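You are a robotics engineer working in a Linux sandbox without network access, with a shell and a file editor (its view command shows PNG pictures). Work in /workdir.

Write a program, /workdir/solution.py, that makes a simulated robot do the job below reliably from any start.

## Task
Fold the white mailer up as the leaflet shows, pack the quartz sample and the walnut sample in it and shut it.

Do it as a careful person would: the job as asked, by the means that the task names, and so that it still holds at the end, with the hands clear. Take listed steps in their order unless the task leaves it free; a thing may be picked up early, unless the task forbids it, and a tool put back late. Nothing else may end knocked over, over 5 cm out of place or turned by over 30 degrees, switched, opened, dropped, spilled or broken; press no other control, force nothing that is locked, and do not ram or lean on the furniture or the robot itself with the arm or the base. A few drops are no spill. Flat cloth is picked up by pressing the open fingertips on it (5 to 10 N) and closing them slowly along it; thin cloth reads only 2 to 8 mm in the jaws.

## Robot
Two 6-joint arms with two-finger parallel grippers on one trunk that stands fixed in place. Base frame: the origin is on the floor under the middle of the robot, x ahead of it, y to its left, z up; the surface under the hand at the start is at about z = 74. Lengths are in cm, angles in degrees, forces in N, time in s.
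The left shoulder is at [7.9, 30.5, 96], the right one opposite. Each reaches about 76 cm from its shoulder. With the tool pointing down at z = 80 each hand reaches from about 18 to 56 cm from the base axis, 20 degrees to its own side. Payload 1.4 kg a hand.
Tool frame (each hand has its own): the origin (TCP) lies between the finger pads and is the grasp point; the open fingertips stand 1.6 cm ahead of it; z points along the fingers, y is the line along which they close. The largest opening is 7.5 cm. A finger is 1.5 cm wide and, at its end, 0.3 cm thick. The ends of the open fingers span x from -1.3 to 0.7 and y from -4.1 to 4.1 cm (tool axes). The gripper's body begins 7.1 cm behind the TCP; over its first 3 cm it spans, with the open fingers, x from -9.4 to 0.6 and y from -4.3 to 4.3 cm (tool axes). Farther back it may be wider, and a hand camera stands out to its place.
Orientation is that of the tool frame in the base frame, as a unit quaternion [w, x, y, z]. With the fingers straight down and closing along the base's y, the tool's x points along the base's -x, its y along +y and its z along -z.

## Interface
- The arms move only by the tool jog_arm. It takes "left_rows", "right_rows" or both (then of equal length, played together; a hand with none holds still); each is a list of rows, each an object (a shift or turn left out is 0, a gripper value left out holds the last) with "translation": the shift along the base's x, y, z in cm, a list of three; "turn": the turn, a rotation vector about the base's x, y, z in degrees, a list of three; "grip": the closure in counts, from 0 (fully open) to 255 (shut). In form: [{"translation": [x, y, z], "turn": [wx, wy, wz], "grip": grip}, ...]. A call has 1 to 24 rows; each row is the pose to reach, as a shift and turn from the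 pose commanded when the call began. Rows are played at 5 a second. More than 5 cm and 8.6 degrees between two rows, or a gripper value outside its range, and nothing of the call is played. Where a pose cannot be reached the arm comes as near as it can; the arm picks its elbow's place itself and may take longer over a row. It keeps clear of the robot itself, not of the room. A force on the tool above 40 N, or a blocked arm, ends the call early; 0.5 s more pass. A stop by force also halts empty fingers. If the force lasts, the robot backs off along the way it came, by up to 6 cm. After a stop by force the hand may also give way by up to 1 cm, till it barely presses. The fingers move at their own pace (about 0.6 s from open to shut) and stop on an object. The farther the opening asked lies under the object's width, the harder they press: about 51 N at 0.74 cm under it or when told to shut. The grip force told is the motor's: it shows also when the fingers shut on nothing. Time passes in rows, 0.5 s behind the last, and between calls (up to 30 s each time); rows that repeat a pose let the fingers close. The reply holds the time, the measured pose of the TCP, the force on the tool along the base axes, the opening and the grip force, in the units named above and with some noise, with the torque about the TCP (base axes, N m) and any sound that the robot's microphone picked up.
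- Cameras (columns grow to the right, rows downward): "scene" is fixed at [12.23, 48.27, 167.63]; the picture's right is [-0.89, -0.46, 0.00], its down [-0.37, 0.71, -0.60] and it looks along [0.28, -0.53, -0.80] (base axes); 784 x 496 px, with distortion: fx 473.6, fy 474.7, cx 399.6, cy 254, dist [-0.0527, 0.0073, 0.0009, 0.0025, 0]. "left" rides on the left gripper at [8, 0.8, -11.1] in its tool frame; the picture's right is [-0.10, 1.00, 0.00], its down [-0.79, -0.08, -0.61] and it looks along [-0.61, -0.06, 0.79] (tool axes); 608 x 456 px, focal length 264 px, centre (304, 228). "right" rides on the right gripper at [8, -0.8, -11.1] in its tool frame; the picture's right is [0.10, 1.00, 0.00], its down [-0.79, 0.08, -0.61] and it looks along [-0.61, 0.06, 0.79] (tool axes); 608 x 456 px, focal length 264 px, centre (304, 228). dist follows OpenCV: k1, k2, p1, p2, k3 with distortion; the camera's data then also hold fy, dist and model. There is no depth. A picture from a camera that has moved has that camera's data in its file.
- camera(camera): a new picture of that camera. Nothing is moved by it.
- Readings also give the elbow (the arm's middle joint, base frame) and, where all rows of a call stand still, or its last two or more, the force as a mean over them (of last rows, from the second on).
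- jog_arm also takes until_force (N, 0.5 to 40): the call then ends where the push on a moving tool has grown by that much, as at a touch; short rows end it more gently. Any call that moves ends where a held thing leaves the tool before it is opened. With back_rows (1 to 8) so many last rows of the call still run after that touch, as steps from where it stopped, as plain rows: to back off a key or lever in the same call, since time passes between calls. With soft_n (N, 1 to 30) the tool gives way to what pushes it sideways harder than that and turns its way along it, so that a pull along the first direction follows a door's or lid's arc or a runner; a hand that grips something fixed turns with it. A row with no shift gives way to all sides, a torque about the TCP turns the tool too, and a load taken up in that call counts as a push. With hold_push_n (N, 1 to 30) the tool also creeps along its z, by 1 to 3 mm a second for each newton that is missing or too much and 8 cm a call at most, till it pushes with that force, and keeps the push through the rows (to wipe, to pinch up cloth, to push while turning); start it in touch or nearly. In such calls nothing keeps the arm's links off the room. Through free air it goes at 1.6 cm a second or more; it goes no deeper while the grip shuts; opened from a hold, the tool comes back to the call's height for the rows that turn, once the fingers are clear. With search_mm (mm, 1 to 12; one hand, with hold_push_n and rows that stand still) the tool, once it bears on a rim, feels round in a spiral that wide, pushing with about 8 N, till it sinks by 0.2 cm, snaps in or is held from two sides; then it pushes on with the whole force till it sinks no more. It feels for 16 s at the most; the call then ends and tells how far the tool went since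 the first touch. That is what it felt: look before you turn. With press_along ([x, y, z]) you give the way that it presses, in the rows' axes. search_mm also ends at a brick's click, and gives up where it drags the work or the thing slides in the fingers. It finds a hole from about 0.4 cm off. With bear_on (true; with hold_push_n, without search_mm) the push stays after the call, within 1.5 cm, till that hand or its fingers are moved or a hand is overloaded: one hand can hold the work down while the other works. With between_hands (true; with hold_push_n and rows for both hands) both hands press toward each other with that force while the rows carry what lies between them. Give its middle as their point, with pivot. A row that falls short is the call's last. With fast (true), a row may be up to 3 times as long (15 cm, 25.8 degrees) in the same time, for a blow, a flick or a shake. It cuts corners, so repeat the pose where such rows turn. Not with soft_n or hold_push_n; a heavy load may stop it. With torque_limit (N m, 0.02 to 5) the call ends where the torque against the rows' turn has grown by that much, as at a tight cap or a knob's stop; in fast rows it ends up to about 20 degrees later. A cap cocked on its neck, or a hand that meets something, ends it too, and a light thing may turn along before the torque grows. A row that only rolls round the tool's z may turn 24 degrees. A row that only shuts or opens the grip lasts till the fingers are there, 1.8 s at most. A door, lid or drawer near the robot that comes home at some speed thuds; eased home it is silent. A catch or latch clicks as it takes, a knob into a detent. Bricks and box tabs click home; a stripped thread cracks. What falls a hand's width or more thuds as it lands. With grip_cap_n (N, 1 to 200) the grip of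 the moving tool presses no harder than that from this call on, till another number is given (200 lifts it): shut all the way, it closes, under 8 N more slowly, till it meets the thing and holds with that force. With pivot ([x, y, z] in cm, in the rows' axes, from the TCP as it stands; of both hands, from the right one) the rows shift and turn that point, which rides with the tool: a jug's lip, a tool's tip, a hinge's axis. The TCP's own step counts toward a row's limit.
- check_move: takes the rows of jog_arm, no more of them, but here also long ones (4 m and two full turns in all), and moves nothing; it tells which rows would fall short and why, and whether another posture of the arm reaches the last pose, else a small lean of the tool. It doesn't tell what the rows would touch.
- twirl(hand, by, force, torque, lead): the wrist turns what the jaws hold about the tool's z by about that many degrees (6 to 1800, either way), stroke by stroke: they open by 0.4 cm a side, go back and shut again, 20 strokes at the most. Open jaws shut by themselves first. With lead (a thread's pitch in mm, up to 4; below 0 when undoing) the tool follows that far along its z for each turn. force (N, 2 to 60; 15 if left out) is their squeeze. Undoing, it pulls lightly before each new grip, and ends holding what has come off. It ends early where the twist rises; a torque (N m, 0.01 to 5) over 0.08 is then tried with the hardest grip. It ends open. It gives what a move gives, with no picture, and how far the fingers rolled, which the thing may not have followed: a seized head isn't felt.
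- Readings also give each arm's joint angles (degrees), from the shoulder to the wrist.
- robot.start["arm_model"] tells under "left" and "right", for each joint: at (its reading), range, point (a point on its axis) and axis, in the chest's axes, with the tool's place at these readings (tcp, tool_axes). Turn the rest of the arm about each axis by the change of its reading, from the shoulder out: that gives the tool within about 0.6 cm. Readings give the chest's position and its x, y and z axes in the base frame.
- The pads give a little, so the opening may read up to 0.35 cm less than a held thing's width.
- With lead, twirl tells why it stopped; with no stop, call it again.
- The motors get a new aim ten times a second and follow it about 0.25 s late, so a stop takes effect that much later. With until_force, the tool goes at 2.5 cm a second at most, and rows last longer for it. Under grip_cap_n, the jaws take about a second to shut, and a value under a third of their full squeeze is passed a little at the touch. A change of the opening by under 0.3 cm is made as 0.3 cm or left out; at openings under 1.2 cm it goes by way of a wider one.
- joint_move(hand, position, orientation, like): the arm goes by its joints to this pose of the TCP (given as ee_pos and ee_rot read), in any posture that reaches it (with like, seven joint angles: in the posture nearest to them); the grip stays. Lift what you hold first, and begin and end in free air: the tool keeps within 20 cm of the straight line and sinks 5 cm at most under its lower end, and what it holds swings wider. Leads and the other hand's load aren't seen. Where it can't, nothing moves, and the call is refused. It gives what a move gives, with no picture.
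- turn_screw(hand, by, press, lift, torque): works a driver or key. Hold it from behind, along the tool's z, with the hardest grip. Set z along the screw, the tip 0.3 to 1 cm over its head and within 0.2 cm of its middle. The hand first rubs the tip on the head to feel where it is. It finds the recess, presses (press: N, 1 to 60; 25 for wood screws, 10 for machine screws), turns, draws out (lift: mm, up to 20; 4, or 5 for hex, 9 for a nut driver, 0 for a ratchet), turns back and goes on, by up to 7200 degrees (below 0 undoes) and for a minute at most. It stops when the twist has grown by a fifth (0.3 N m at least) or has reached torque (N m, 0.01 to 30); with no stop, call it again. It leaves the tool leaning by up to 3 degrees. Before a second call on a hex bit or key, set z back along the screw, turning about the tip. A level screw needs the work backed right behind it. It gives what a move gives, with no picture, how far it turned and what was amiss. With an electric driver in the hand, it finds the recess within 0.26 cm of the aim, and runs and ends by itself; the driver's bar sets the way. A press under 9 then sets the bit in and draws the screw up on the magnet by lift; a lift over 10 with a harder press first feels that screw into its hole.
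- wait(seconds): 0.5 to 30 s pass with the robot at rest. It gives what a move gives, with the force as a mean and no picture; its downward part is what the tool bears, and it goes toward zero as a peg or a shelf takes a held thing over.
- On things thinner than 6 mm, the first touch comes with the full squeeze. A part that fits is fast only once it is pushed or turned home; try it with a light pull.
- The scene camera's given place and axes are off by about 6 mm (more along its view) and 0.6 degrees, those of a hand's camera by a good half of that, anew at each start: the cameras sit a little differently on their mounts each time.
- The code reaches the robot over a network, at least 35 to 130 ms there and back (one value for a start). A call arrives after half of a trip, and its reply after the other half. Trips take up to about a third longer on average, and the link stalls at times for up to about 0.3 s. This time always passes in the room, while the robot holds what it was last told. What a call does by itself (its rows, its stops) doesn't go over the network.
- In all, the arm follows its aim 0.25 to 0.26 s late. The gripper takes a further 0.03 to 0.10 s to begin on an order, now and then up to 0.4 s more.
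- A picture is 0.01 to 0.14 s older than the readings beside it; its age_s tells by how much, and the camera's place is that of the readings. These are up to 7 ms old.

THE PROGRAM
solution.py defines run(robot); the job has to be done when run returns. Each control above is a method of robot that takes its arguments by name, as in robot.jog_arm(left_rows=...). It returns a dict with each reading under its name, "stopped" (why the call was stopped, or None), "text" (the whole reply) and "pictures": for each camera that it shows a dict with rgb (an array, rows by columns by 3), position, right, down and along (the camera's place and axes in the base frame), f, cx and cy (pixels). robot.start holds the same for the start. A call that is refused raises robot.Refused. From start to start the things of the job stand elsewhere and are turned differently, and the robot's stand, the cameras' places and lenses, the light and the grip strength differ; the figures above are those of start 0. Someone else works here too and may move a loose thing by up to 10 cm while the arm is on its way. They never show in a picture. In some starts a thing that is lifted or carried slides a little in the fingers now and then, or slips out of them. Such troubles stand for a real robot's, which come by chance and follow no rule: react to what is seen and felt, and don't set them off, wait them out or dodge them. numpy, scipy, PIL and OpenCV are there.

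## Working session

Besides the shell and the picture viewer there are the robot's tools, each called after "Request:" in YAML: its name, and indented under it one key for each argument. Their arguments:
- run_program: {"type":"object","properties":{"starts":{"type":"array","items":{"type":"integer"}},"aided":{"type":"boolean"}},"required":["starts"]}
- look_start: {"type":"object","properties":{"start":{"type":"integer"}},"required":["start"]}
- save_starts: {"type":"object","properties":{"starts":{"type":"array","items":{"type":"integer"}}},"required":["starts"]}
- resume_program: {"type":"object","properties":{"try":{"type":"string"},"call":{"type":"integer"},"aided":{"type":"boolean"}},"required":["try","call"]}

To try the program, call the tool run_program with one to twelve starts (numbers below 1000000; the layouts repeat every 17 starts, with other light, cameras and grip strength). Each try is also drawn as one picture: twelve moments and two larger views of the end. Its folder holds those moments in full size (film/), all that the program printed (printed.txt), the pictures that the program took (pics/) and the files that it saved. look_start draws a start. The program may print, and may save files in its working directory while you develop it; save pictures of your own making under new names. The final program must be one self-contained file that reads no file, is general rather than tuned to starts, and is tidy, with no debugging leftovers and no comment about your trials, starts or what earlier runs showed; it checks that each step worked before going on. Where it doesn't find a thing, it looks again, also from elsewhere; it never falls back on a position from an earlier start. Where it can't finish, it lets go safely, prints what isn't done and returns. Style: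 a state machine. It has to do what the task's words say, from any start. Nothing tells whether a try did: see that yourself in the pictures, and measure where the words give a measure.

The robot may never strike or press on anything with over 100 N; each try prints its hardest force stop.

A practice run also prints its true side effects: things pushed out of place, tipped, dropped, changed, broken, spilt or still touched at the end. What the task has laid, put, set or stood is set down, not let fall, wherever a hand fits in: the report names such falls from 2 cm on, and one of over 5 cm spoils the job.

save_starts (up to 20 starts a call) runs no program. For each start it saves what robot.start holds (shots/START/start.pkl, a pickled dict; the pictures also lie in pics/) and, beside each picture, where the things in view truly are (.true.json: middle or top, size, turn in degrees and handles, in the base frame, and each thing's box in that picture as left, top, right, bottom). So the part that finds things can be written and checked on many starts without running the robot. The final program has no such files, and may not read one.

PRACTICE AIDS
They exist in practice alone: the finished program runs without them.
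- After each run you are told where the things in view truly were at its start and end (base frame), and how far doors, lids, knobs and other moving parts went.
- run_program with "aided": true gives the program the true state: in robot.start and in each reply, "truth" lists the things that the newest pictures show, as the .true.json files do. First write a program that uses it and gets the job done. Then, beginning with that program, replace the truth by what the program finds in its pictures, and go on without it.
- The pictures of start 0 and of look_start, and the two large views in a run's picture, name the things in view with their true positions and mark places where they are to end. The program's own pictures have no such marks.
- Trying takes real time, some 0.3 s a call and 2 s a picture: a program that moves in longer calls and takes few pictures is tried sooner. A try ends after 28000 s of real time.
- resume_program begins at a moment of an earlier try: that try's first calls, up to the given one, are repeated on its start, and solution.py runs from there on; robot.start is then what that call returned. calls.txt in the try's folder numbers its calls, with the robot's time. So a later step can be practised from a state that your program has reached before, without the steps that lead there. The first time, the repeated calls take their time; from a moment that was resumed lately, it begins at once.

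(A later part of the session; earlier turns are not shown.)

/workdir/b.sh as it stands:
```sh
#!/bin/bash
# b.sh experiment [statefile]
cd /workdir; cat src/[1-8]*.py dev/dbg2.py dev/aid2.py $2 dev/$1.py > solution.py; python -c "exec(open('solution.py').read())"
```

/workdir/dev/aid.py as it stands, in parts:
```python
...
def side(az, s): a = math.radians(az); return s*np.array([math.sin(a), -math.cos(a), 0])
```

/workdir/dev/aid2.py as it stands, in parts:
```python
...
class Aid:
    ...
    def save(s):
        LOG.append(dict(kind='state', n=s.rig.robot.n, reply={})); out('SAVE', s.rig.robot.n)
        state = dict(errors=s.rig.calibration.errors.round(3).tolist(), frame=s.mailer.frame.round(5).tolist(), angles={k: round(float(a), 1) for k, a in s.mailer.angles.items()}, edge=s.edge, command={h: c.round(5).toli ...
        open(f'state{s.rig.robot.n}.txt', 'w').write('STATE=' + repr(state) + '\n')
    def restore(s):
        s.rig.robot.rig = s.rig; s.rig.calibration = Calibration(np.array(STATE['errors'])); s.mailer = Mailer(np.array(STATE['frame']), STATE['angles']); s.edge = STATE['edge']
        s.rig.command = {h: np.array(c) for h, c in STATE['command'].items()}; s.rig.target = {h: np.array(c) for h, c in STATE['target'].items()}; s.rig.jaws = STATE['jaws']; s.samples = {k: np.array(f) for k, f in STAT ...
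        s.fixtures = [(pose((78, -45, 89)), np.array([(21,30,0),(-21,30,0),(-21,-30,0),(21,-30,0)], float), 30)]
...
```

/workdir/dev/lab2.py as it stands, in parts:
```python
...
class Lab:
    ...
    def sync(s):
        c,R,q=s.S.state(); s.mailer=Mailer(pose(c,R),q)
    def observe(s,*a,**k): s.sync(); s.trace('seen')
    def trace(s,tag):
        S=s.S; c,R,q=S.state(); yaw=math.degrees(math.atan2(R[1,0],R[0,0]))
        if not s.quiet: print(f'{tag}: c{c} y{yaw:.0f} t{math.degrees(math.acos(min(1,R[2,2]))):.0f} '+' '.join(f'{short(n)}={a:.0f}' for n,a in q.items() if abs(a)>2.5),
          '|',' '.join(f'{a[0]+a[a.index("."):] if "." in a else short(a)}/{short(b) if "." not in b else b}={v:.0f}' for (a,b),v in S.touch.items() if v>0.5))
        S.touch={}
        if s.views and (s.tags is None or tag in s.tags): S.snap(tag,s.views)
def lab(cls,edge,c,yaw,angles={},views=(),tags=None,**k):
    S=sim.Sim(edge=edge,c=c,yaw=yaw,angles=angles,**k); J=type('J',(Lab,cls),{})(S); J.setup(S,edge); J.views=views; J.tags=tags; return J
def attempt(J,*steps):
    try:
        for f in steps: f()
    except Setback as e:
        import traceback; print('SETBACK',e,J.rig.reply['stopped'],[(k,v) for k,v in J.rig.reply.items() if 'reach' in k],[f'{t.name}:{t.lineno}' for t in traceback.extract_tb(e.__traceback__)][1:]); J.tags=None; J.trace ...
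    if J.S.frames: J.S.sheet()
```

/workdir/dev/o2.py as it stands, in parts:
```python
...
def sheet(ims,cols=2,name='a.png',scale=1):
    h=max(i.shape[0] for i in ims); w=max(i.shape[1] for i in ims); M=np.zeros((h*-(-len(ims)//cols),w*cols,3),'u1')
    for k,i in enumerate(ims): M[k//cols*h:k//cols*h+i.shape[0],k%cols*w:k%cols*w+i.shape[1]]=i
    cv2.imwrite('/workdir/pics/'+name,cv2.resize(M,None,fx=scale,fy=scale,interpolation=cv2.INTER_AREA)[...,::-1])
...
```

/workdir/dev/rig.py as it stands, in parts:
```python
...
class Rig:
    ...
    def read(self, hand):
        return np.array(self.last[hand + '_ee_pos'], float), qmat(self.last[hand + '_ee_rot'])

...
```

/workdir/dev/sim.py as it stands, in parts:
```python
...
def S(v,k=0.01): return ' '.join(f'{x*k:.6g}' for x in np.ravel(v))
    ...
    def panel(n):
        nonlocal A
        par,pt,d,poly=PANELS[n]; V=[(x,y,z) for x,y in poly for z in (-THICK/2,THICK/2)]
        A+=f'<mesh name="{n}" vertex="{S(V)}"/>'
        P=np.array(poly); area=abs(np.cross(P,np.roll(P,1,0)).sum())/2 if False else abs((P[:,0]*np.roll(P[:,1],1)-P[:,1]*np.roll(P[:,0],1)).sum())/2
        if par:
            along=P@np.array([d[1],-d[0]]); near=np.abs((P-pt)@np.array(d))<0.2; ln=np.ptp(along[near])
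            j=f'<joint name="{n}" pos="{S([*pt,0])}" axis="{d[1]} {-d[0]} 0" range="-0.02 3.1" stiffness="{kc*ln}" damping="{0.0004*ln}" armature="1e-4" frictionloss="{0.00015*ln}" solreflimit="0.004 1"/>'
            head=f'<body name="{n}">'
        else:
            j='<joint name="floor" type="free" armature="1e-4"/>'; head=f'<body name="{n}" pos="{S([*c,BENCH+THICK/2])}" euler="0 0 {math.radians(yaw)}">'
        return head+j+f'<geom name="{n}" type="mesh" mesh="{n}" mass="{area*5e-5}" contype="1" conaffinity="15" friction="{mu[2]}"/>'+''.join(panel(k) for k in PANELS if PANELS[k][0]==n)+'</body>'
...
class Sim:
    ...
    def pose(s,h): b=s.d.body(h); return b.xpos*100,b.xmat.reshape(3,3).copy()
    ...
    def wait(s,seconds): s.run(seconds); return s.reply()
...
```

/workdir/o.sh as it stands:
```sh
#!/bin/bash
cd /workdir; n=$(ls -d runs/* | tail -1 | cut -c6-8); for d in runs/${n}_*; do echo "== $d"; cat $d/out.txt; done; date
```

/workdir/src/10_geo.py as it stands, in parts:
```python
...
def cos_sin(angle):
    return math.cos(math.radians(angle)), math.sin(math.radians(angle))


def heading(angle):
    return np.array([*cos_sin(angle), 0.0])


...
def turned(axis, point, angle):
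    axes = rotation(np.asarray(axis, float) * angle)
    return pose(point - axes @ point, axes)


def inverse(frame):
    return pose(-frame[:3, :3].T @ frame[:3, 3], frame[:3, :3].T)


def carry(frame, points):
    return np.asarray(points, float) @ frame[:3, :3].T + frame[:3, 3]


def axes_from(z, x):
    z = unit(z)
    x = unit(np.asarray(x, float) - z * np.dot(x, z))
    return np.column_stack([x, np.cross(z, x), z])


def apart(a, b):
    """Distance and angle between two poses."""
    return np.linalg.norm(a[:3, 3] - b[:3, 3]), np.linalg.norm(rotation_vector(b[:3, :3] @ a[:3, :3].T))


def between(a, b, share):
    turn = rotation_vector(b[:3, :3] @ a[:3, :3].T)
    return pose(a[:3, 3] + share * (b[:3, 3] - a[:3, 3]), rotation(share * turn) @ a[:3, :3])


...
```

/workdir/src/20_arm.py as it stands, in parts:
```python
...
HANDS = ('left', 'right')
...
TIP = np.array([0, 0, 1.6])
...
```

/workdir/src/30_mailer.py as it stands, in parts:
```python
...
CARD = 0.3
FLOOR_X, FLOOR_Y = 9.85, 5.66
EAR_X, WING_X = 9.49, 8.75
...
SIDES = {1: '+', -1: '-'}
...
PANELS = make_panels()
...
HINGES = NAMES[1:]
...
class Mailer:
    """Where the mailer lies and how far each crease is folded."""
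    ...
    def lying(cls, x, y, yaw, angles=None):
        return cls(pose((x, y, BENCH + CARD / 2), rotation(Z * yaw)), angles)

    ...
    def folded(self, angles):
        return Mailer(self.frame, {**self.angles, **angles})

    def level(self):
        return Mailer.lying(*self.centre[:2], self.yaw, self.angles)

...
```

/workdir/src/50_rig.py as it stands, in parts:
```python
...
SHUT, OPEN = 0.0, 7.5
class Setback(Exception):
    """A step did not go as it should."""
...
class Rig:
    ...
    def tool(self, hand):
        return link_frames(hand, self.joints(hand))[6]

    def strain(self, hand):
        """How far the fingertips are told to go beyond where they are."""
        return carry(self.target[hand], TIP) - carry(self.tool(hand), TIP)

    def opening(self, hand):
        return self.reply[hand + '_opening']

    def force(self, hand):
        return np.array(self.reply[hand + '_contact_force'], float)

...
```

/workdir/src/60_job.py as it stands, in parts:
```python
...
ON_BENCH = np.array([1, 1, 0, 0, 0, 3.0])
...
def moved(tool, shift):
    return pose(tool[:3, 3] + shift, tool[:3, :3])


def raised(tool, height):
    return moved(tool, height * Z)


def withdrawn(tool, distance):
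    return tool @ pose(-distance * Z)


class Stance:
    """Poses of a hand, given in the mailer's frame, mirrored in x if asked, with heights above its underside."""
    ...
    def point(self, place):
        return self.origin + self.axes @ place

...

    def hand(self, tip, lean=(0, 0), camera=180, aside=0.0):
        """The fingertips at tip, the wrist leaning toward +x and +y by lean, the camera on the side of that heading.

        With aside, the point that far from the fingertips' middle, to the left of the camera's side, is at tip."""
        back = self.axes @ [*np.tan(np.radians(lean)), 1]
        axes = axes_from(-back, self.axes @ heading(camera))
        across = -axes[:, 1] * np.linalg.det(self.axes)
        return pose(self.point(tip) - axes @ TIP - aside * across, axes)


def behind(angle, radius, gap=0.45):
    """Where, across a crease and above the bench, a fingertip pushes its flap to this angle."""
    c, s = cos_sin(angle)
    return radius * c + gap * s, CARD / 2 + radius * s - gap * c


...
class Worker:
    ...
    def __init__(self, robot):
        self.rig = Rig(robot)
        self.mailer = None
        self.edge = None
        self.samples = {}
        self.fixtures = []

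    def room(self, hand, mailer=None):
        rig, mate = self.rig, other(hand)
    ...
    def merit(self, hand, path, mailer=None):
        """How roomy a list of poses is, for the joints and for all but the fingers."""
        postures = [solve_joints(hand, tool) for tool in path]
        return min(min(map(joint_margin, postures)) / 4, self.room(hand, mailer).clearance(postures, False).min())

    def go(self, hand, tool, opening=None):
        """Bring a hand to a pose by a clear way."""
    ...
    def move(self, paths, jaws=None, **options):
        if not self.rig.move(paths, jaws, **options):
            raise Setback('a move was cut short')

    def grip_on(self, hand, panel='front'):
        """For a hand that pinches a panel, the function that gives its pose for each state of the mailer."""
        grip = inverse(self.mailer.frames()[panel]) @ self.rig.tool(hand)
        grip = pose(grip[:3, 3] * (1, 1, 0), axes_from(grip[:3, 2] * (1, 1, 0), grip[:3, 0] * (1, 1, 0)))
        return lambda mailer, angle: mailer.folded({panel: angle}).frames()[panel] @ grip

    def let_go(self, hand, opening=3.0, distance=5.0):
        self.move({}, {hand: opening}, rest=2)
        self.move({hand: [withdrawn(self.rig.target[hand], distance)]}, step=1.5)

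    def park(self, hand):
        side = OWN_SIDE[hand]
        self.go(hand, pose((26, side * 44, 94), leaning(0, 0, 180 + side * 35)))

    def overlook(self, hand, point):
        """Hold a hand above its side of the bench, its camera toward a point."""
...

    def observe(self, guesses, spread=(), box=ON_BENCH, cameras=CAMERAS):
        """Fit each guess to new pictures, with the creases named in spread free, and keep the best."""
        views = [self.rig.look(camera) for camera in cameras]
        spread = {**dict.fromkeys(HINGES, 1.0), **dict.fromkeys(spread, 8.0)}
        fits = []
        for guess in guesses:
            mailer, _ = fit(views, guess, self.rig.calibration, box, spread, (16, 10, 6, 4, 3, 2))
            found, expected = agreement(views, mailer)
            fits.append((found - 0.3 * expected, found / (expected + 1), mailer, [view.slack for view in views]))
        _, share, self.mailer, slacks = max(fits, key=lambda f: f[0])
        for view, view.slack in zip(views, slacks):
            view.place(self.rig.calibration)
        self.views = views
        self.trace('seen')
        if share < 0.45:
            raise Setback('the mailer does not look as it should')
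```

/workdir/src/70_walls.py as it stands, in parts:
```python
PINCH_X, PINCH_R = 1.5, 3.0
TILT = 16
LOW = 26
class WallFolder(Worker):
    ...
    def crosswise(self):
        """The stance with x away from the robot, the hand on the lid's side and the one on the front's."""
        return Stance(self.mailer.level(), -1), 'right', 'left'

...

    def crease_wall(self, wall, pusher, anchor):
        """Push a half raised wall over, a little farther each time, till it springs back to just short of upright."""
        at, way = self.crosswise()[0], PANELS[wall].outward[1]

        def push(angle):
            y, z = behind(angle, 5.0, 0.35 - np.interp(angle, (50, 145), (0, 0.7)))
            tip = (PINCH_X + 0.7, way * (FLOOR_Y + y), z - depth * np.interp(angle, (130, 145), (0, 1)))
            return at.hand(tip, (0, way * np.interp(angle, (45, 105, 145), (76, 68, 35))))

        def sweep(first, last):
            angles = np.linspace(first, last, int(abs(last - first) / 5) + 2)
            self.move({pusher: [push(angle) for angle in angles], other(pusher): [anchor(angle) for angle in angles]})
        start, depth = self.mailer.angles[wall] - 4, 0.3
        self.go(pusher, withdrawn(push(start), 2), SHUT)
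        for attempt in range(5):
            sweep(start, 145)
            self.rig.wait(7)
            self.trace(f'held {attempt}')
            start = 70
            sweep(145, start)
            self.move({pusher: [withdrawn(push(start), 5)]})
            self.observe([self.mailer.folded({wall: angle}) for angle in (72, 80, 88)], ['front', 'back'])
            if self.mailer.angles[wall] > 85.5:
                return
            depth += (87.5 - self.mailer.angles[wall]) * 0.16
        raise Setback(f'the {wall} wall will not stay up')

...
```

View /workdir/pics/a.png

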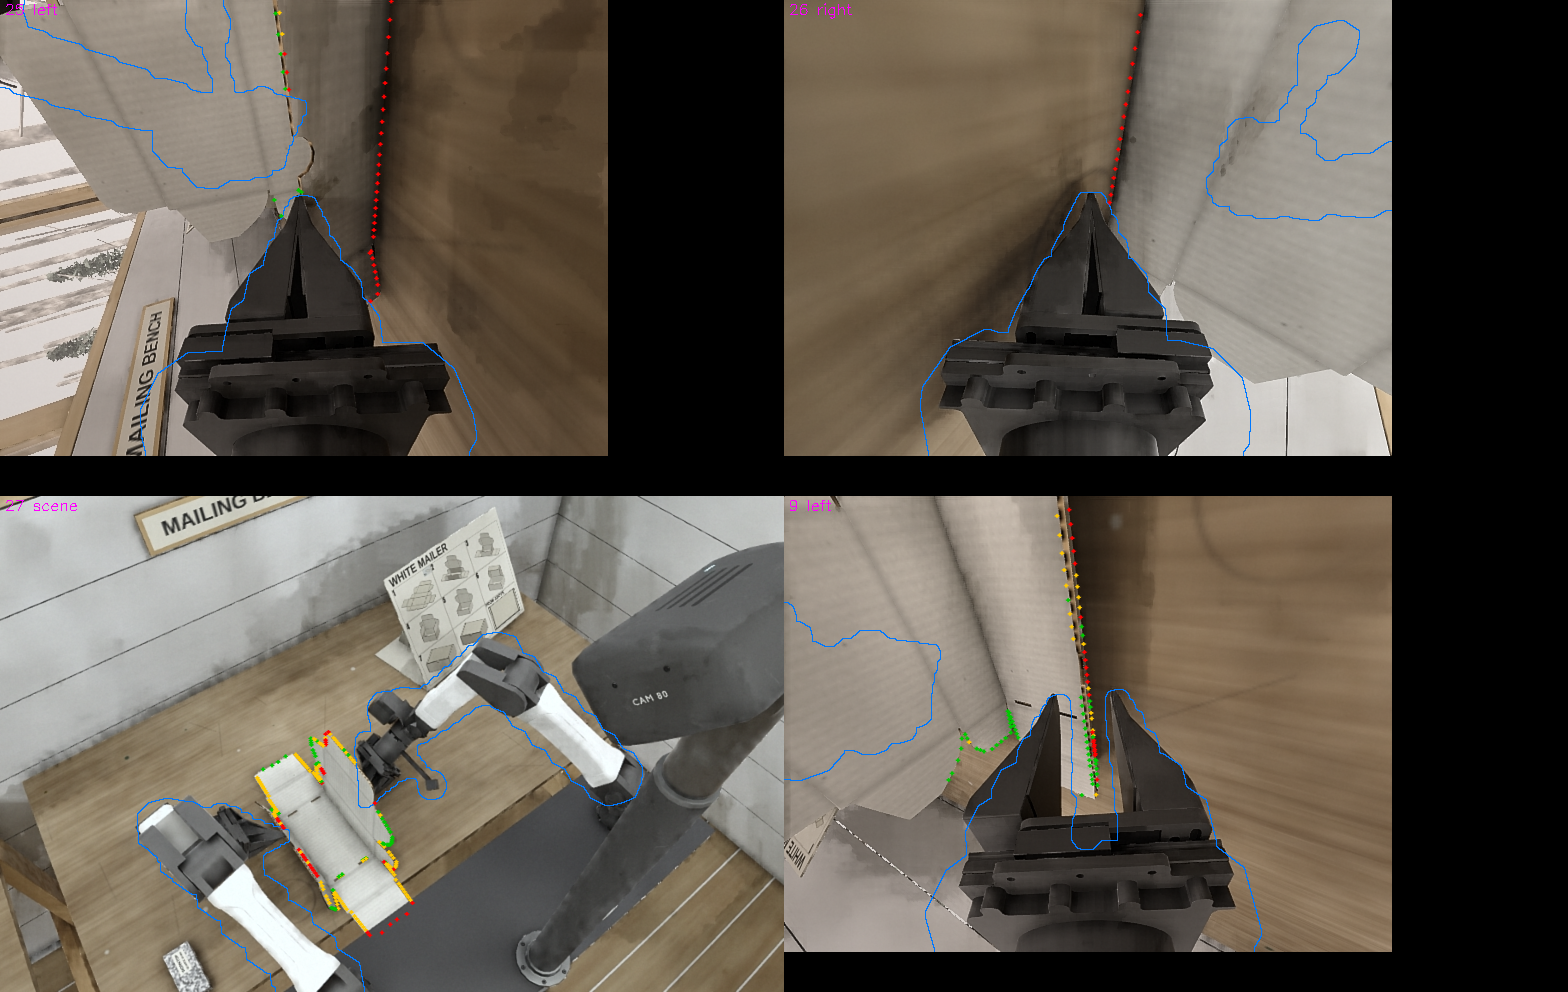

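```bash
cd /workdir; python - <<'E'
s=open('src/70_walls.py').read()
i=s.index('    def crease_wall(self')
s=s[:i]+'''    def push_pose(self, wall, angle, depth, opening=SHUT):
        """A fingertip behind a wall that stands at this angle; toward the end it bears down by depth."""
        way = PANELS[wall].outward[1]
        y, z = behind(angle, PUSH_R, np.interp(angle, (50, 145), (0.2 if opening else 0.35, -0.35)))
        tip = (PUSH_X, way * (FLOOR_Y + y), z - depth * np.interp(angle, (130, 145), (0, 1)))
        lean = np.interp(angle, (100, 120, 145), (40, 50, 35) if opening else (70, 55, 35))
        at = self.crosswise()[0]
        return by_finger(at.hand(tip, (0, way * max(lean, 106 - 0.55 * angle if not opening else 0))), opening, at.axes[:, 1] * way)

    def crease_wall(self, wall, push):
        """Push a wall over, a little farther each time, till it springs back to just short of upright."""
        depth = 0.8
        for _ in range(5):
            push(depth)
            self.survey([self.mailer.folded({wall: angle}) for angle in (72, 80, 88)], ['front', 'back'])
            if self.mailer.angles[wall] > 85:
                return
            depth += (87.5 - self.mailer.angles[wall]) * 0.15
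        raise Setback(f'the {wall} wall will not stay up')

    def push_back(self, depth):
        _, pusher, pincher = self.crosswise()
        grip, place = self.grip_on(pincher), self.mailer.level().moved(pose(-0.3 * Z))
        angles = np.linspace(self.mailer.angles['back'] - 4, 145, 20)
        self.go(pusher, withdrawn(self.push_pose('back', angles[0], 0), 2), SHUT)
        self.move({pusher: [self.push_pose('back', angle, depth) for angle in angles],
                   pincher: [grip(place, np.interp(angle, (45, 60, 90, 125), (30, 60, 60, LOW))) for angle in angles]})
        self.rig.wait(7)
        self.trace('held')
        self.move({pusher: [self.push_pose('back', angle, depth) for angle in np.linspace(145, 70, 12)]})

    def start_front(self):
        """Turn the front wall up in the jaws, and let go of it."""
        _, _, pincher = self.crosswise()
        grip, place = self.grip_on(pincher), self.mailer.moved(pose(-0.2 * Z))
        self.move({pincher: [grip(place, angle) for angle in np.linspace(LOW, 107, 18)]})
        self.rig.wait(6)
        self.move({pincher: [grip(place, angle) for angle in np.linspace(107, 62, 8)]})
        self.let_go(pincher)
        self.survey([self.mailer.folded({'front': angle}) for angle in (54, 62)], ['front', 'back'])

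    def push_front(self, depth):
        """Bring the front wall upright in the jaws, open them and push on, against a finger behind the box."""
        at, backer, pusher = self.crosswise()

        def pinch(angle):
            y, z = behind(angle, PUSH_R, 0)
            return at.hand((PUSH_X, -FLOOR_Y - y, z), (0, angle - 90))

        def foot(angle):
            return at.hand((PUSH_X, FLOOR_Y + np.interp(angle, (100, 135), (0.1, -0.5)), 1.0), (0, 58))

        def sweep(angles):
            self.move({pusher: [self.push_pose('front', angle, depth, FORK) for angle in angles],
                       backer: [foot(angle) for angle in angles]})
        rest = self.mailer.angles['front']
        self.go(backer, withdrawn(foot(0), 2), SHUT)
        self.go(pusher, withdrawn(pinch(rest), 4), 3.0)
        self.move({pusher: [pinch(rest)], backer: [withdrawn(foot(0), 0.4)]}, step=1)
        self.move({}, {pusher: SHUT}, rest=3)
        self.move({pusher: [raised(pinch(angle), -0.2) for angle in np.linspace(rest, 100, 8)], backer: [foot(0)]})
        self.trace('upright')
        fork = self.push_pose('front', 100, 0, FORK)
        self.move({pusher: [by_finger(pinch(100), width, -at.axes[:, 1]) for width in np.linspace(0.5, FORK, 6)]},
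                  {pusher: np.linspace(0.5, FORK, 6)})
        self.move({pusher: [fork]}, turn=4)
        self.trace('forked')
        sweep(np.linspace(100, 145, 12))
        self.rig.wait(7)
        self.trace('held')
        sweep(np.linspace(145, 70, 12))
        self.move({hand: [withdrawn(self.rig.target[hand], 5)] for hand in HANDS})
'''
s=s.replace("TILT = 16","PUSH_X, PUSH_R, FORK = 2.2, 4.8, 5.0\nTILT = 16")
s=s.replace("""        lean = np.interp(angle, (100, 120, 145), (40, 50, 35) if opening else (70, 55, 35))
        at = self.crosswise()[0]
        return by_finger(at.hand(tip, (0, way * max(lean, 106 - 0.55 * angle if not opening else 0))), opening, at.axes[:, 1] * way)
""","""        lean = np.interp(angle, (45, 100, 120, 145), (40, 40, 50, 35) if opening else (76, 70, 58, 38))
        at = self.crosswise()[0]
        return by_finger(at.hand(tip, (0, way * lean)), opening, at.axes[:, 1] * way)
""")
open('src/70_walls.py','w').write(s)
s=open('src/60_job.py').read()
i=s.index('    def hand(self, tip'); j=s.index('def behind(')
s=s[:i]+'''    def hand(self, tip, lean=(0, 0), camera=180):
        """The fingertips at tip, the wrist leaning toward +x and +y by lean, the camera on the side of that heading."""
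        axes = axes_from(-self.axes @ [*np.tan(np.radians(lean)), 1], self.axes @ heading(camera))
        return pose(self.point(tip) - axes @ TIP, axes)


def by_finger(tool, opening, side):
    """The pose of open jaws whose finger toward side stands where the tool's shut fingers stood."""
    return tool @ pose(-np.sign(tool[:3, 1] @ side) * opening / 2 * Y)


'''+s[j:]
s=s.replace('''    def observe(self, guesses''','''    def survey(self, guesses, spread=(), box=ON_BENCH):
        """Observe the mailer with the empty hands held above it."""
        self.mailer = guesses[len(guesses) // 2]
        for hand in HANDS:
            if hand not in self.holding:
                self.overlook(hand, self.mailer.centre + 3 * Z)
        self.observe(guesses, spread, box)

    def observe(self, guesses''')
s=s.replace("        self.fixtures = []\n","        self.fixtures = []\n        self.holding = set()\n")
open('src/60_job.py','w').write(s)
s=open('dev/lab2.py').read()
s=s.replace("    def trace(s,tag):","    def survey(s,*a,**k):\n        s.sync()\n        for h in HANDS:\n            if h not in s.holding: s.overlook(h,s.mailer.centre+3*Z)\n        s.observe()\n    def trace(s,tag):")
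open('dev/lab2.py','w').write(s)
s=open('dev/sim.py').read()
s=s.replace('range="-0.02 3.1"','range="{-1.2 if "ear" in n else -0.02} 3.1"')
open('dev/sim.py','w').write(s)
E
cat > /tmp/t1.py <<'E'
exec(open('/workdir/dev/lab2.py').read())
J=lab(WallFolder,23.5,(41.5,10.3),180,{'back':87,'front':61},views=[(0,10,200)],tags=None,mu=(0.8,0.65,0.4))
attempt(J,lambda:J.crease_wall('front',J.push_front))
E
python /tmp/t1.py
```

```text
upright: c[41.5 10.4 74.2] y180 t0 front=100 back=88 | l.f+0/front=29 l.f-0/front=26 r.f-0/back=13
forked: c[41.5 10.1 74.2] y-180 t0 front=87 back=91 | l.f+0/front=28 l.f-0/front=26 r.f-0/back=7
held: c[41.5 10.1 74.2] y-180 t0 front=133 back=98 fe+=-5 fe-=-5 | l.f+0/front=31 r.f-0/back=12
seen: c[41.6 10.5 74.2] y179 t0 front=79 back=87 | l.f+0/front=29 r.f-0/back=12
upright: c[41.7 10.5 74.2] y179 t0 front=100 back=90 | l.f+0/front=28 l.f-0/front=26 r.f-0/back=7
forked: c[41.6 10.5 74.2] y179 t1 front=95 back=90 | l.f+0/front=27 l.f-0/front=26 r.f-0/back=7
SETBACK a move was cut short force [] ['<lambda>:3', 'crease_wall:91', 'push_front:145', 'sweep:131', 'move:99']
failed: c[41.6 10.5 74.2] y179 t0 front=127 back=90 | l.f+0/front=39 r.f-0/back=11
```

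```bash
cd /workdir; cat > dev/c6.py <<'E'
class Exp(WallFolder, Dragger, Packer): pass
def main(robot):
    J = type('J', (Aid, Exp), {})(robot); J.restore()
    J.holding = {'left'}; J.survey([J.mailer.level()], ['front', 'back']); J.holding = set()
    J.start_front(); J.crease_wall('front', J.push_front); J.save()
E
./b.sh c6 runs/029_start16/state45.txt
```

```text
(no output)
```

Request:
resume_program:
  try: "029_start16"
  call: 169
  aided: true

```text
start 16: the program ran to its end; ended at 418 s after 33 calls; force stops 0; side effects: none; picture: runs/031_start16/film.png
truly, at the start (base frame, cm): white mailer middle [49.9, -3.8, 74.1], turned 6.0 degrees; quartz sample middle [33.2, 24.8, 74.9], turned -59.0 degrees; white mailer inside top [49.9, -3.4, 74.3], turned 6.0 degrees; walnut sample middle [42.0, -31.1, 74.9], turned 116.0 degrees; white mailer tuck flap middle [47.1, 21.8, 74.1], turned to -0.0 degrees (shut 90.0, open 0.0); white mailer left lid wing middle [37.0, 12.4, 74.1], turned to 0.0 degrees (shut 90.0, open 0.0); white mailer lid middle [48.0, 13.6, 74.1], turned to -0.0 degrees (shut 90.0, open 0.0)
truly, at the end (base frame, cm): white mailer middle [41.4, 9.9, 74.1], turned 180.0 degrees; quartz sample middle [32.6, 50.1, 74.9], turned 0.0 degrees; white mailer inside top [41.4, 9.5, 74.3], turned 180.0 degrees; walnut sample middle [33.4, -49.3, 74.9], turned 180.0 degrees; white mailer tuck flap middle [41.3, 3.0, 94.2], turned to 0.1 degrees (shut 90.0, open 0.0); white mailer lid middle [41.3, 3.5, 85.9], turned to -0.0 degrees (shut 90.0, open 0.0); white mailer left lid wing middle [52.4, 3.5, 86.0], turned to 0.3 degrees (shut 90.0, open 0.0); white mailer right lid wing middle [30.3, 3.6, 86.0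], turned to 1.3 degrees (shut 90.0, open 0.0); white mailer back wall middle [41.3, 4.0, 77.3], turned to 86.5 degrees (shut 90.0, open 0.0); white mailer front wall middle [41.4, 15.8, 77.3], turned to 85.7 degrees (shut 90.0, open 0.0); white mailer left back ear middle [53.3, 3.5, 77.1], turned to -10.9 degrees (shut 90.0, open 0.0); white mailer right back ear middle [29.4, 3.6, 77.1], turned to -10.9 degrees (shut 90.0, open 0.0); white mailer right front ear middle [29.4, 16.1, 77.1], turned to -8.2 degrees (shut 90.0, open 0.0); white mailer left front ear middle [53.3, 16.1, 77.1], turned to -8.2 degrees (shut 90.0, open 0.0); white mailer right outer wall middle [28.4, 9.9, 74.1], turned to 0.0 degrees (shut 90.0, open 0.0); white mailer left outer wall middle [54.4, 9.9, 74.2], turned to 0.0 degrees (shut 90.0, open 0.0)
truly, parts that move: white mailer tuck flap turns from 90 (shut) to 0 (open) degrees: -0 at the start, -0 to 0.1 on the way, 0.1 at the end; white mailer left lid wing turns from 90 (shut) to 0 (open) degrees: 0 at the start, 0 to 0.3 on the way, 0.3 at the end; white mailer lid turns from 90 (shut) to 0 (open) degrees: -0 at the start, -0.2 to -0 on the way, -0 at the end; white mailer front wall turns from 90 (shut) to 0 (open) degrees: 23 at the start, 22.9 to 146 on the way, 85.7 at the end; white mailer back wall turns from 90 (shut) to 0 (open) degrees: 86.5 at the start, 83.8 to 96.4 on the way, 86.5 at the end; white mailer left front ear turns from 90 (shut) to 0 (open) degrees: 0.1 at the start, -21.7 to 0.1 on the way, -8.2 at the end; white mailer left back ear turns from 90 (shut) to 0 (open) degrees: -10.9 at the start, -10.9 to -10.9 on the way, -10.9 at the end; white mailer right front ear turns from 90 (shut) to 0 (open) degrees: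 0.1 at the start, -21.7 to 0.1 on the way, -8.2 at the end
```

```bash
cd /workdir; ./o.sh
```

```text
== runs/031_start16
      seen [41.4 10.2 74.2] y-179.9 front=22 back=84 lid=2 w+=2 ['8/30', '104/134', '154/178']
[5 t=350] seen: [41.5, 10.2, 74.2] y-180.0 t0 front=23 back=86 be-=-11 be+=-11?
      seen [41.2 9.7 74.2] y179.7 front=57 back=82 lid=3 w+=3 be-=-2 ['119/139', '100/144', '84/111']
[15 t=371] seen: [41.4, 9.9, 74.1] y180.0 t0 front=60 back=84 be-=-11 be+=-11
[21 t=387] upright: [41.3, 9.8, 74.2] y180.0 t0 front=100 back=84 be-=-11 be+=-11 | l s[0 -0.2 -0.3] F[-4 3 3] o0.23 | r s[0.1 0 -0.1] F[-2 -1 1] o0.0
[23 t=392] forked: [41.3, 9.8, 74.3] y180.0 t1 front=91 back=86 be-=-11 be+=-11 | l s[0.2 -0.6 0.2] F[1 3 1] o5.05 | r s[0.1 0 0] F[-2 -3 2] o0.0
[25 t=403] held: [41.4, 9.8, 74.1] y180.0 t0 front=146 back=96 fe-=-22 be-=-11 fe+=-22 be+=-11 | l s[0.2 -0.4 -0.6] F[0 7 10] o5.05 | r s[-0.1 0.3 0.3] F[-2 -5 2] o0.0
      seen [41.1 9.8 74.2] y179.8 front=85 back=84 lid=3 be+=-2 w+=3 be-=-2 w-=2 ['159/216', '98/138', '103/128']
[33 t=418] seen: [41.4, 9.9, 74.1] y180.0 t0 front=86 back=86 fe-=-8 be-=-11 fe+=-8 be+=-11
SAVE 33
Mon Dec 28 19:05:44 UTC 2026
```

```bash
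cd /workdir; tail -2 runs/031*/calls.txt; grep -n "inner\|rim" dev/shape.py
cat > src/75_sides.py <<'E'
WORKER = {1: 'right', -1: 'left'}
HOLD_X, HOLD_R, HOLD_PRESS = -2.8, 3.4, 1.2
ROLL_X, ROLL_LEAN = 20.5, 28


class SideFolder(Worker):
    """Makes the side walls while the front wall faces the robot: one hand holds that wall, the other folds."""

    def pinch_wall(self, hand, at, x, lean, camera):
        """Take the front wall from above."""
        angle = self.mailer.angles['front']
        y, z = behind(angle, HOLD_R, 0)
        tool = at.hand((x, -FLOOR_Y - y, z), (lean, angle - 90), camera)
        self.go(hand, raised(tool, 4.5), 3.5)
        self.move({hand: [tool]}, step=1.2)
        self.move({}, {hand: SHUT}, rest=3)
        if self.rig.opening(hand) < 0.1:
            raise Setback('the jaws have missed the front wall')
        self.holding.add(hand)
        return self.grip_on(hand)

    def turn_box(self):
        """Slide the box round by its front wall, till that faces the robot."""
        start, goal = self.mailer, Mailer.lying(max(38.0, self.edge + 7.5), 3, -90)
        grip = self.pinch_wall('left', Stance(start), -2.8, 0, 0)
        self.park('right')
        self.move({'left': [grip(Mailer(between(start.frame, goal.frame, share)), 86) for share in np.linspace(0, 1, 24)]}, rest=2)
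        self.mailer = Mailer(goal.frame, start.angles)
        self.let_go('left')
        self.survey([self.mailer], ['front', 'back'])

    def hold(self, side):
        """Hold the box down by its front wall, leaning away from one side; the hand's pose for a lift of that side."""
        hand, place = WORKER[-side], self.mailer
        grip = self.pinch_wall(hand, Stance(place, side), HOLD_X, -35, 180)

        def holder(tilt):
            tilted = place.moved(turned(-side * Y, -side * FLOOR_X * X, tilt))
            return raised(grip(tilted, 88), -HOLD_PRESS * max(0.0, 1 - tilt / 3))
        self.move({hand: [holder(0)]}, step=0.5, rest=1)
        self.holder = holder

    def unhold(self, side):
        hand = WORKER[-side]
        self.move({hand: [moved(self.rig.target[hand], -self.rig.strain(hand))]}, step=0.5)
        self.let_go(hand)

    def fold_ear(self, side, wall, end=150):
        at, hand, way = Stance(self.mailer, side), WORKER[side], PANELS[wall].outward[1]
        crease_y = FLOOR_Y + behind(self.mailer.angles[wall], 2.0, 0)[0]

        def push(angle, radius=4.4):
            c, s = cos_sin(angle)
            gap = np.interp(angle, (0, 150), (0.7, -0.4))
            swing = np.interp(angle, (30, 150), (0, 30))
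            axes = axes_from(at.axes @ [*(-1.25 * heading(-way * swing))[:2], -1], -Z)
            return pose(at.point((EAR_X + radius * c + gap * s, way * (crease_y - radius * s + gap * c), 2.0)) - axes @ TIP, axes)
        name = f'{wall} ear{SIDES[side]}'
        start = self.mailer.angles[name] - 15
        self.go(hand, withdrawn(push(start), 3), SHUT)
        self.move({hand: [push(angle) for angle in np.linspace(start, end, 34)]})
        self.rig.wait(6)
        self.trace('held')
        self.move({hand: [push(angle) for angle in np.linspace(end, 70, 10)] + [withdrawn(push(70), 3)]})
        self.mailer = self.mailer.folded({name: 85})

    def roll_side(self, side):
        """Get under the side flap, raise it, roll its inner wall over the ears and pinch the tabs home."""
        at, hand, mate = Stance(self.mailer, side), WORKER[side], WORKER[-side]

        def contact(outer, bend, gap=0.2):
            frames = Mailer(pose(Z * CARD / 2), {'outer+': outer, 'rim+': bend / 2, 'inner+': bend / 2}).frames()
            return carry(frames['inner+'], (ROLL_X, 0, -gap))

        def jaws(upper, lean, opening):
            """The pose with the upper fingertip at a point."""
            (c, s), (forward, back) = cos_sin(lean), cos_sin(ROLL_LEAN)
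            axes = axes_from(at.axes @ (-s * forward, back, -c * forward), at.axes @ (-s * back, -forward, -c * back))
            return pose(at.point(upper + opening / 2 * np.array([c, 0, -s])) - axes @ TIP, axes)

        def straddle(bend, height, push):
            """Jaws with one fingertip on the inner wall and one on the outer."""
            upper = contact(90, bend, 0.4)
            x, _, z = np.array([FLOOR_X + CARD / 2, 0, height]) - upper
            lean = max(0.0, math.degrees(math.atan2(-z, x)))
            return moved(jaws(upper, lean, math.hypot(x, z)), -push * at.axes[:, 0]), math.hypot(x, z)

        def play(steps, **options):
            self.move({hand: [tool for tool, _ in steps]}, {hand: [width for _, width in steps]}, **options)
        under = np.array([ROLL_X + 0.3, 0, 1.3])
        self.go(hand, jaws(under + 5 * X, 60, 0), SHUT)
        self.move({mate: [self.holder(tilt) for tilt in range(0, 12)]}, rest=1)
        self.trace('tilted')
        self.move({hand: [jaws(under, 60, 0)]}, step=1)
        self.trace('under')
        self.move({mate: [self.holder(tilt) for tilt in range(11, -1, -1)],
                   hand: [jaws(under + (contact(20, 12) - under) * share, 60, 0) for share in np.linspace(0, 1, 12)]})
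        self.trace('lowered')
        widths = lambda outer: np.interp(outer, (35, 55), (0, 5.6))
        play([(jaws(contact(outer, outer * 0.62), np.interp(outer, (60, 84), (60, 48)), widths(outer)), widths(outer))
              for outer in np.linspace(20, 84, 22)])
        self.trace('raised')
        play([straddle(56, 4.9, push) for push in np.linspace(0, 1.2, 5)])
        self.rig.wait(5)
        self.trace('upright')
        for a, b in ((56, 90), (90, 120), (120, 150), (150, 180)):
            play([straddle(bend, np.interp(bend, (56, 90, 150), (4.9, 4.4, 2.8)), np.interp(bend, (56, 120), (1.2, 1.8)))
                  for bend in np.linspace(a, b, 10)])
            self.trace(f'bend {b}')
        self.move({}, {hand: SHUT}, rest=4)
        self.trace('pinched')
E
python - <<'E'
s=open('src/60_job.py').read()
s=s.replace("        self.move({}, {hand: opening}, rest=2)\n","        self.holding.discard(hand)\n        self.move({}, {hand: opening}, rest=2)\n")
s=s.replace("spread = {**dict.fromkeys(HINGES, 1.0), **dict.fromkeys(spread, 8.0)}","spread = {**{name: 1.0 for name in HINGES if abs(guesses[0].angles[name]) > 5}, **dict.fromkeys(spread, 8.0)}")
open('src/60_job.py','w').write(s)
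E
cat > /tmp/t3.py <<'E'
exec(open('/workdir/dev/lab2.py').read())
J=lab(SideFolder,23.5,(41.5,10.3),180,{'back':87,'front':86,'front ear+':-8,'back ear+':-11,'front ear-':-8,'back ear-':-11},views=[(180,35,200)],tags=None)
J.S.cardcard=True
attempt(J,J.turn_box,lambda:J.hold(1),lambda:J.trace('holding'),lambda:J.fold_ear(1,'back'),J.observe,lambda:J.fold_ear(1,'front'),J.observe,lambda:J.roll_side(1))
E
python /tmp/t3.py
```

```text
201 418.3 s camera
202 418.3 s camera
34:        panels['rim' + tag] = ('outer' + tag, (s * 16.15, 0), (s, 0), strip(16.15, 5.44, 16.82, 5.44))
35:        panels['inner' + tag] = ('rim' + tag, (s * 16.82, 0), (s, 0), strip(16.82, 5.44, 23.0, 5.12))
SETBACK a move was cut short None [('left hand out of reach', 'row 1 [32.3  6.4 79.2] [ -37.   24.  122.   30.    2. -123.]')] ['turn_box:27', 'move:99']
failed: c[38.5  3.8 74.2] y-98 t0 front=85 back=87 | l.f+0/front=28 l.f-0/front=28
```

```bash
cd /workdir; python - <<'E'
s=open('src/75_sides.py').read()
i=s.index('    def pinch_wall'); j=s.index('    def hold(')
s=s[:i]+'''    def wall_grasp(self, side, x, lean, camera):
        """A pose of jaws round the front wall, from above."""
        angle = self.mailer.angles['front']
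        y, z = behind(angle, HOLD_R, 0)
        return Stance(self.mailer, side).hand((x, -FLOOR_Y - y, z), (lean, angle - 90), camera)

    def pinch_wall(self, hand, tool):
        self.go(hand, raised(tool, 4.5), 3.5)
        self.move({hand: [tool]}, step=1.2)
        self.move({}, {hand: SHUT}, rest=3)
        if self.rig.opening(hand) < 0.1:
            raise Setback('the jaws have missed the front wall')
        self.holding.add(hand)
        return self.grip_on(hand)

    def slide_box(self, goal):
        """Slide the box by its front wall to the goal, with a new hold where the wrist runs out of play."""
        for _ in range(4):
            start = self.mailer
            distance, angle = apart(start.frame, goal.frame)
            if distance < 2 and angle < 6:
                return
            boxes = [Mailer(between(start.frame, goal.frame, share), start.angles) for share in np.linspace(0, 1, 19)]
            plans = []
            for hand, x, lean, camera in itertools.product(HANDS, (-2.8, 2.8), (0, -20, 20), (0, 180)):
                tools = [box.frame @ inverse(start.frame) @ self.wall_grasp(1, x, lean, camera) for box in boxes]
                merits = [self.merit(hand, [tool], box) for tool, box in zip(tools, boxes)]
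                count = next((k for k, merit in enumerate(merits) if merit < 1), len(merits))
                plans.append((count + min(merits[:count] + [3]) / 4, count, hand, tools[0]))
            _, count, hand, tool = max(plans, key=lambda plan: plan[0])
            if count < 3:
                break
            grip = self.pinch_wall(hand, tool)
            self.move({hand: [grip(box, start.angles['front']) for box in boxes[:count]]}, rest=2)
            self.mailer = boxes[count - 1]
            self.let_go(hand)
            self.survey([self.mailer], ['front', 'back'])
        raise Setback('the box will not slide into place')

    def turn_box(self):
        for hand in HANDS:
            self.park(hand)
        self.slide_box(Mailer.lying(max(38.0, self.edge + 7.5), 3, -90))

'''+s[j:]
s=s.replace("grip = self.pinch_wall(hand, Stance(place, side), HOLD_X, -35, 180)","grip = self.pinch_wall(hand, self.wall_grasp(side, HOLD_X, -35, 180))")
open('src/75_sides.py','w').write(s)
E
time python /tmp/t3.py
```

```text
seen: c[38.5  4.  74.2] y-100 t0 front=86 back=87 | l.f+0/front=28 l.f-0/front=30
seen: c[37.8  3.1 74.2] y-90 t0 front=86 back=87 | l.f+0/front=26 l.f-0/front=26
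SETBACK a move was cut short force [] ['<lambda>:4', 'hold:61', 'move:99']
failed: c[37.8  3.1 74.2] y-90 t0 front=88 back=87 | l.f+0/front=25 l.f-0/front=27 l.f-1/front=17 l.f+1/front=28
real	0m9.422s
user	0m9.379s
sys	0m0.086s
```

```bash
cd /workdir; cat > /tmp/t3.py <<'E'
exec(open('/workdir/dev/lab2.py').read())
J=lab(SideFolder,23.5,(38,3),-90,{'back':87,'front':86,'front ear+':-8,'back ear+':-11,'front ear-':-8,'back ear-':-11},views=[(180,35,200)],tags=None)
J.S.cardcard=True
HOLD_PRESS=0
J.hold(1); t=J.holder(0)
for d in (0,0.3,0.6,0.9):
    J.move({'left':[raised(t,-d)]},rest=1); print(d,J.rig.force('left'),J.rig.strain('left').round(2)*10)
J.trace('x'); J.S.sheet()
E
time python /tmp/t3.py
```

```text
0 [0.  0.1 0.1] [-1.4  0.2 -0.3]
0.3 [-0.9  2.8  8.6] [-1.5  0.2 -2.8]
0.6 [-2.   6.6 18.1] [-1.6  0.4 -5.8]
0.9 [-3.4 10.9 27.5] [-1.8  0.5 -8.7]
x: c[38.2  3.  74.2] y-90 t0 front=88 back=87 | l.f+0/front=19 l.f-0/front=27 l.f-1/front=1 l.f+1/front=12
real	0m2.775s
user	0m2.847s
sys	0m0.067s
```

```bash
cd /workdir; python - <<'E'
s=open('src/75_sides.py').read()
s=s.replace("HOLD_X, HOLD_R, HOLD_PRESS = -2.8, 3.4, 1.2","HOLD_X, HOLD_R = -2.8, 3.4")
s=s.replace('''            return raised(grip(tilted, 88), -HOLD_PRESS * max(0.0, 1 - tilt / 3))
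        self.move({hand: [holder(0)]}, step=0.5, rest=1)
''','''            return raised(grip(tilted, 88), -depth * max(0.0, 1 - tilt / 3))
        depth = self.bear_down(hand, grip(place, 88), 15)
''')
open('src/75_sides.py','w').write(s)
s=open('src/60_job.py').read()
s=s.replace('''    def let_go(''','''    def bear_down(self, hand, tool, newtons):
        """Aim a hand deeper and deeper below a pose till it presses that hard; the depth that this took."""
        self.move({hand: [tool]}, rest=2)
        free = self.rig.force(hand)[2]
        for depth in np.arange(0.4, 1.5, 0.2):
            self.move({hand: [raised(tool, -depth)]}, rest=2)
            if self.rig.force(hand)[2] - free > newtons - 2:
                break
        return depth

    def let_go(''')
open('src/60_job.py','w').write(s)
E
cat > /tmp/t3.py <<'E'
exec(open('/workdir/dev/lab2.py').read())
J=lab(SideFolder,23.5,(38,3),-90,{'back':87,'front':86,'front ear+':-8,'back ear+':-11,'front ear-':-8,'back ear-':-11},views=[(180,20,200)],tags=None)
J.S.cardcard=True
attempt(J,lambda:J.hold(1),lambda:J.trace('holding'),lambda:J.fold_ear(1,'back'),J.observe,lambda:J.fold_ear(1,'front'),J.observe,lambda:J.roll_side(1))
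E
time python /tmp/t3.py
```

```text
holding: c[38.2  3.  74.2] y-90 t0 front=88 back=87 be+=-3 be-=-3 | l.f+0/front=20 l.f-0/front=26 l.f-1/front=1 l.f+1/front=12
held: c[38.4  3.1 74.2] y-89 t0 front=88 back=69 lid=10 be+=151 w+=117 | l.f+0/front=28 l.f+1/front=15 l.f-0/front=27 r.f+1/w+=61 r.f+0/be+=6 r.f-1/w+=11 r.f-2/w+=8 be+/o+=12 r.f-0/be+=7
seen: c[38.4  3.1 74.2] y-89 t0 front=88 back=79 lid=6 be+=87 w+=68 | l.f+0/front=28 l.f-0/front=26 r.f+0/be+=6 r.f-1/w+=5 l.f+1/front=12 r.f-0/be+=2
held: c[38.4  3.1 74.2] y-89 t0 front=88 back=75 lid=3 fe+=153 be+=87 w+=70 | l.f+0/front=44 l.f+1/front=13 l.f-0/front=46 r.f-0/fe+=11 r.f+0/fe+=5 r.body/w+=17
seen: c[38.4  3.1 74.2] y-89 t0 front=88 back=79 lid=6 fe+=88 be+=87 w+=69 | l.f+0/front=27 l.f-0/front=26 r.body/w+=2 r.f-0/fe+=4 l.f+1/front=13 r.f+0/fe+=2
tilted: c[38.1  3.5 76.2] y-90 t8 front=88 back=80 lid=6 fe+=88 be+=87 w+=69 r-=6 | l.f+0/front=27 l.f+1/front=15 l.f-0/front=26 be-/o-=12
under: c[38.1  3.5 76.2] y-90 t8 front=88 back=79 lid=6 fe+=88 be+=87 w+=69 r-=6 | l.f+0/front=21 l.f+1/front=16 l.f-0/front=26 be-/o-=6
lowered: c[38.2  2.8 74.2] y-90 t0 front=88 back=79 lid=6 fe+=88 be+=87 o+=18 r+=12 i+=11 w+=69 | l.f+0/front=21 l.f+1/front=17 l.f-0/front=26 be-/o-=4 r.f+0/i+=2
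raised: c[38.3  3.1 74.2] y-89 t0 front=88 back=73 lid=3 fe+=88 be+=87 o+=78 r+=35 i+=29 w+=68 | l.f+0/front=26 l.f+1/front=17 l.f-0/front=26 r.f+0/i+=21 r.f-0/i+=1 w+/i+=13
upright: c[38.5  3.6 74.2] y-88 t0 front=88 back=77 lid=5 fe+=90 be+=92 o+=91 r+=30 i+=26 w+=68 | l.f+0/front=27 l.f+1/front=14 l.f-0/front=27 r.f+0/i+=4 w+/i+=3 r.f-0/o+=29 be+/o+=1 fe+/o+=19 be+/r+=4 l.f-1/front=10
bend 90: c[38.5  3.6 74.2] y-88 t0 front=88 back=74 lid=4 fe+=90 be+=96 o+=91 r+=47 i+=41 w+=71 | l.f+0/front=26 l.f-0/front=27 l.f-1/front=8 r.f+0/i+=6 r.f-0/o+=18 fe+/o+=12 be+/r+=3 r.f+1/w+=3
bend 120: c[38.5  3.6 74.2] y-88 t0 front=88 back=79 lid=6 fe+=90 be+=96 o+=91 r+=61 i+=55 w+=70 | l.f+0/front=26 l.f-0/front=26 l.f-1/front=6 r.f+1/w+=2 r.f+0/i+=8 r.f-0/o+=20 fe+/o+=9 be+/r+=5
bend 150: c[38.5  3.6 74.2] y-88 t0 front=88 back=79 lid=6 fe+=89 be+=90 o+=89 r+=55 i+=83 w+=71 | l.f+0/front=26 l.f-0/front=26 r.f+0/i+=9 r.f-0/o+=19 fe+/o+=5 be+/r+=35 l.f-1/front=7 be+/i+=31 r.body/w+=26
bend 180: c[38.5  3.6 74.3] y-87 t2 front=87 back=80 lid=6 fe+=93 be+=92 o+=91 r+=49 i+=106 w+=97 | l.f+0/front=26 l.f-0/front=27 l.f-1/front=7 r.body/w+=36 r.f+0/i+=26 r.f-0/o+=30 be+/r+=240 be+/i+=182 fe+/o+=10 be+/o+=5 l.f+1/front=5
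pinched: c[38.6  3.6 74.3] y-87 t1 front=87 back=81 lid=5 fe+=92 be+=92 o+=91 r+=49 i+=108 w+=97 | l.f+0/front=25 l.f-0/front=26 l.f-1/front=6 r.body/w+=35 r.f+0/i+=19 r.f-0/o+=29 fe+/o+=7 be+/r+=141 be+/i+=104
real	0m26.705s
user	0m26.219s
sys	0m0.062s
```

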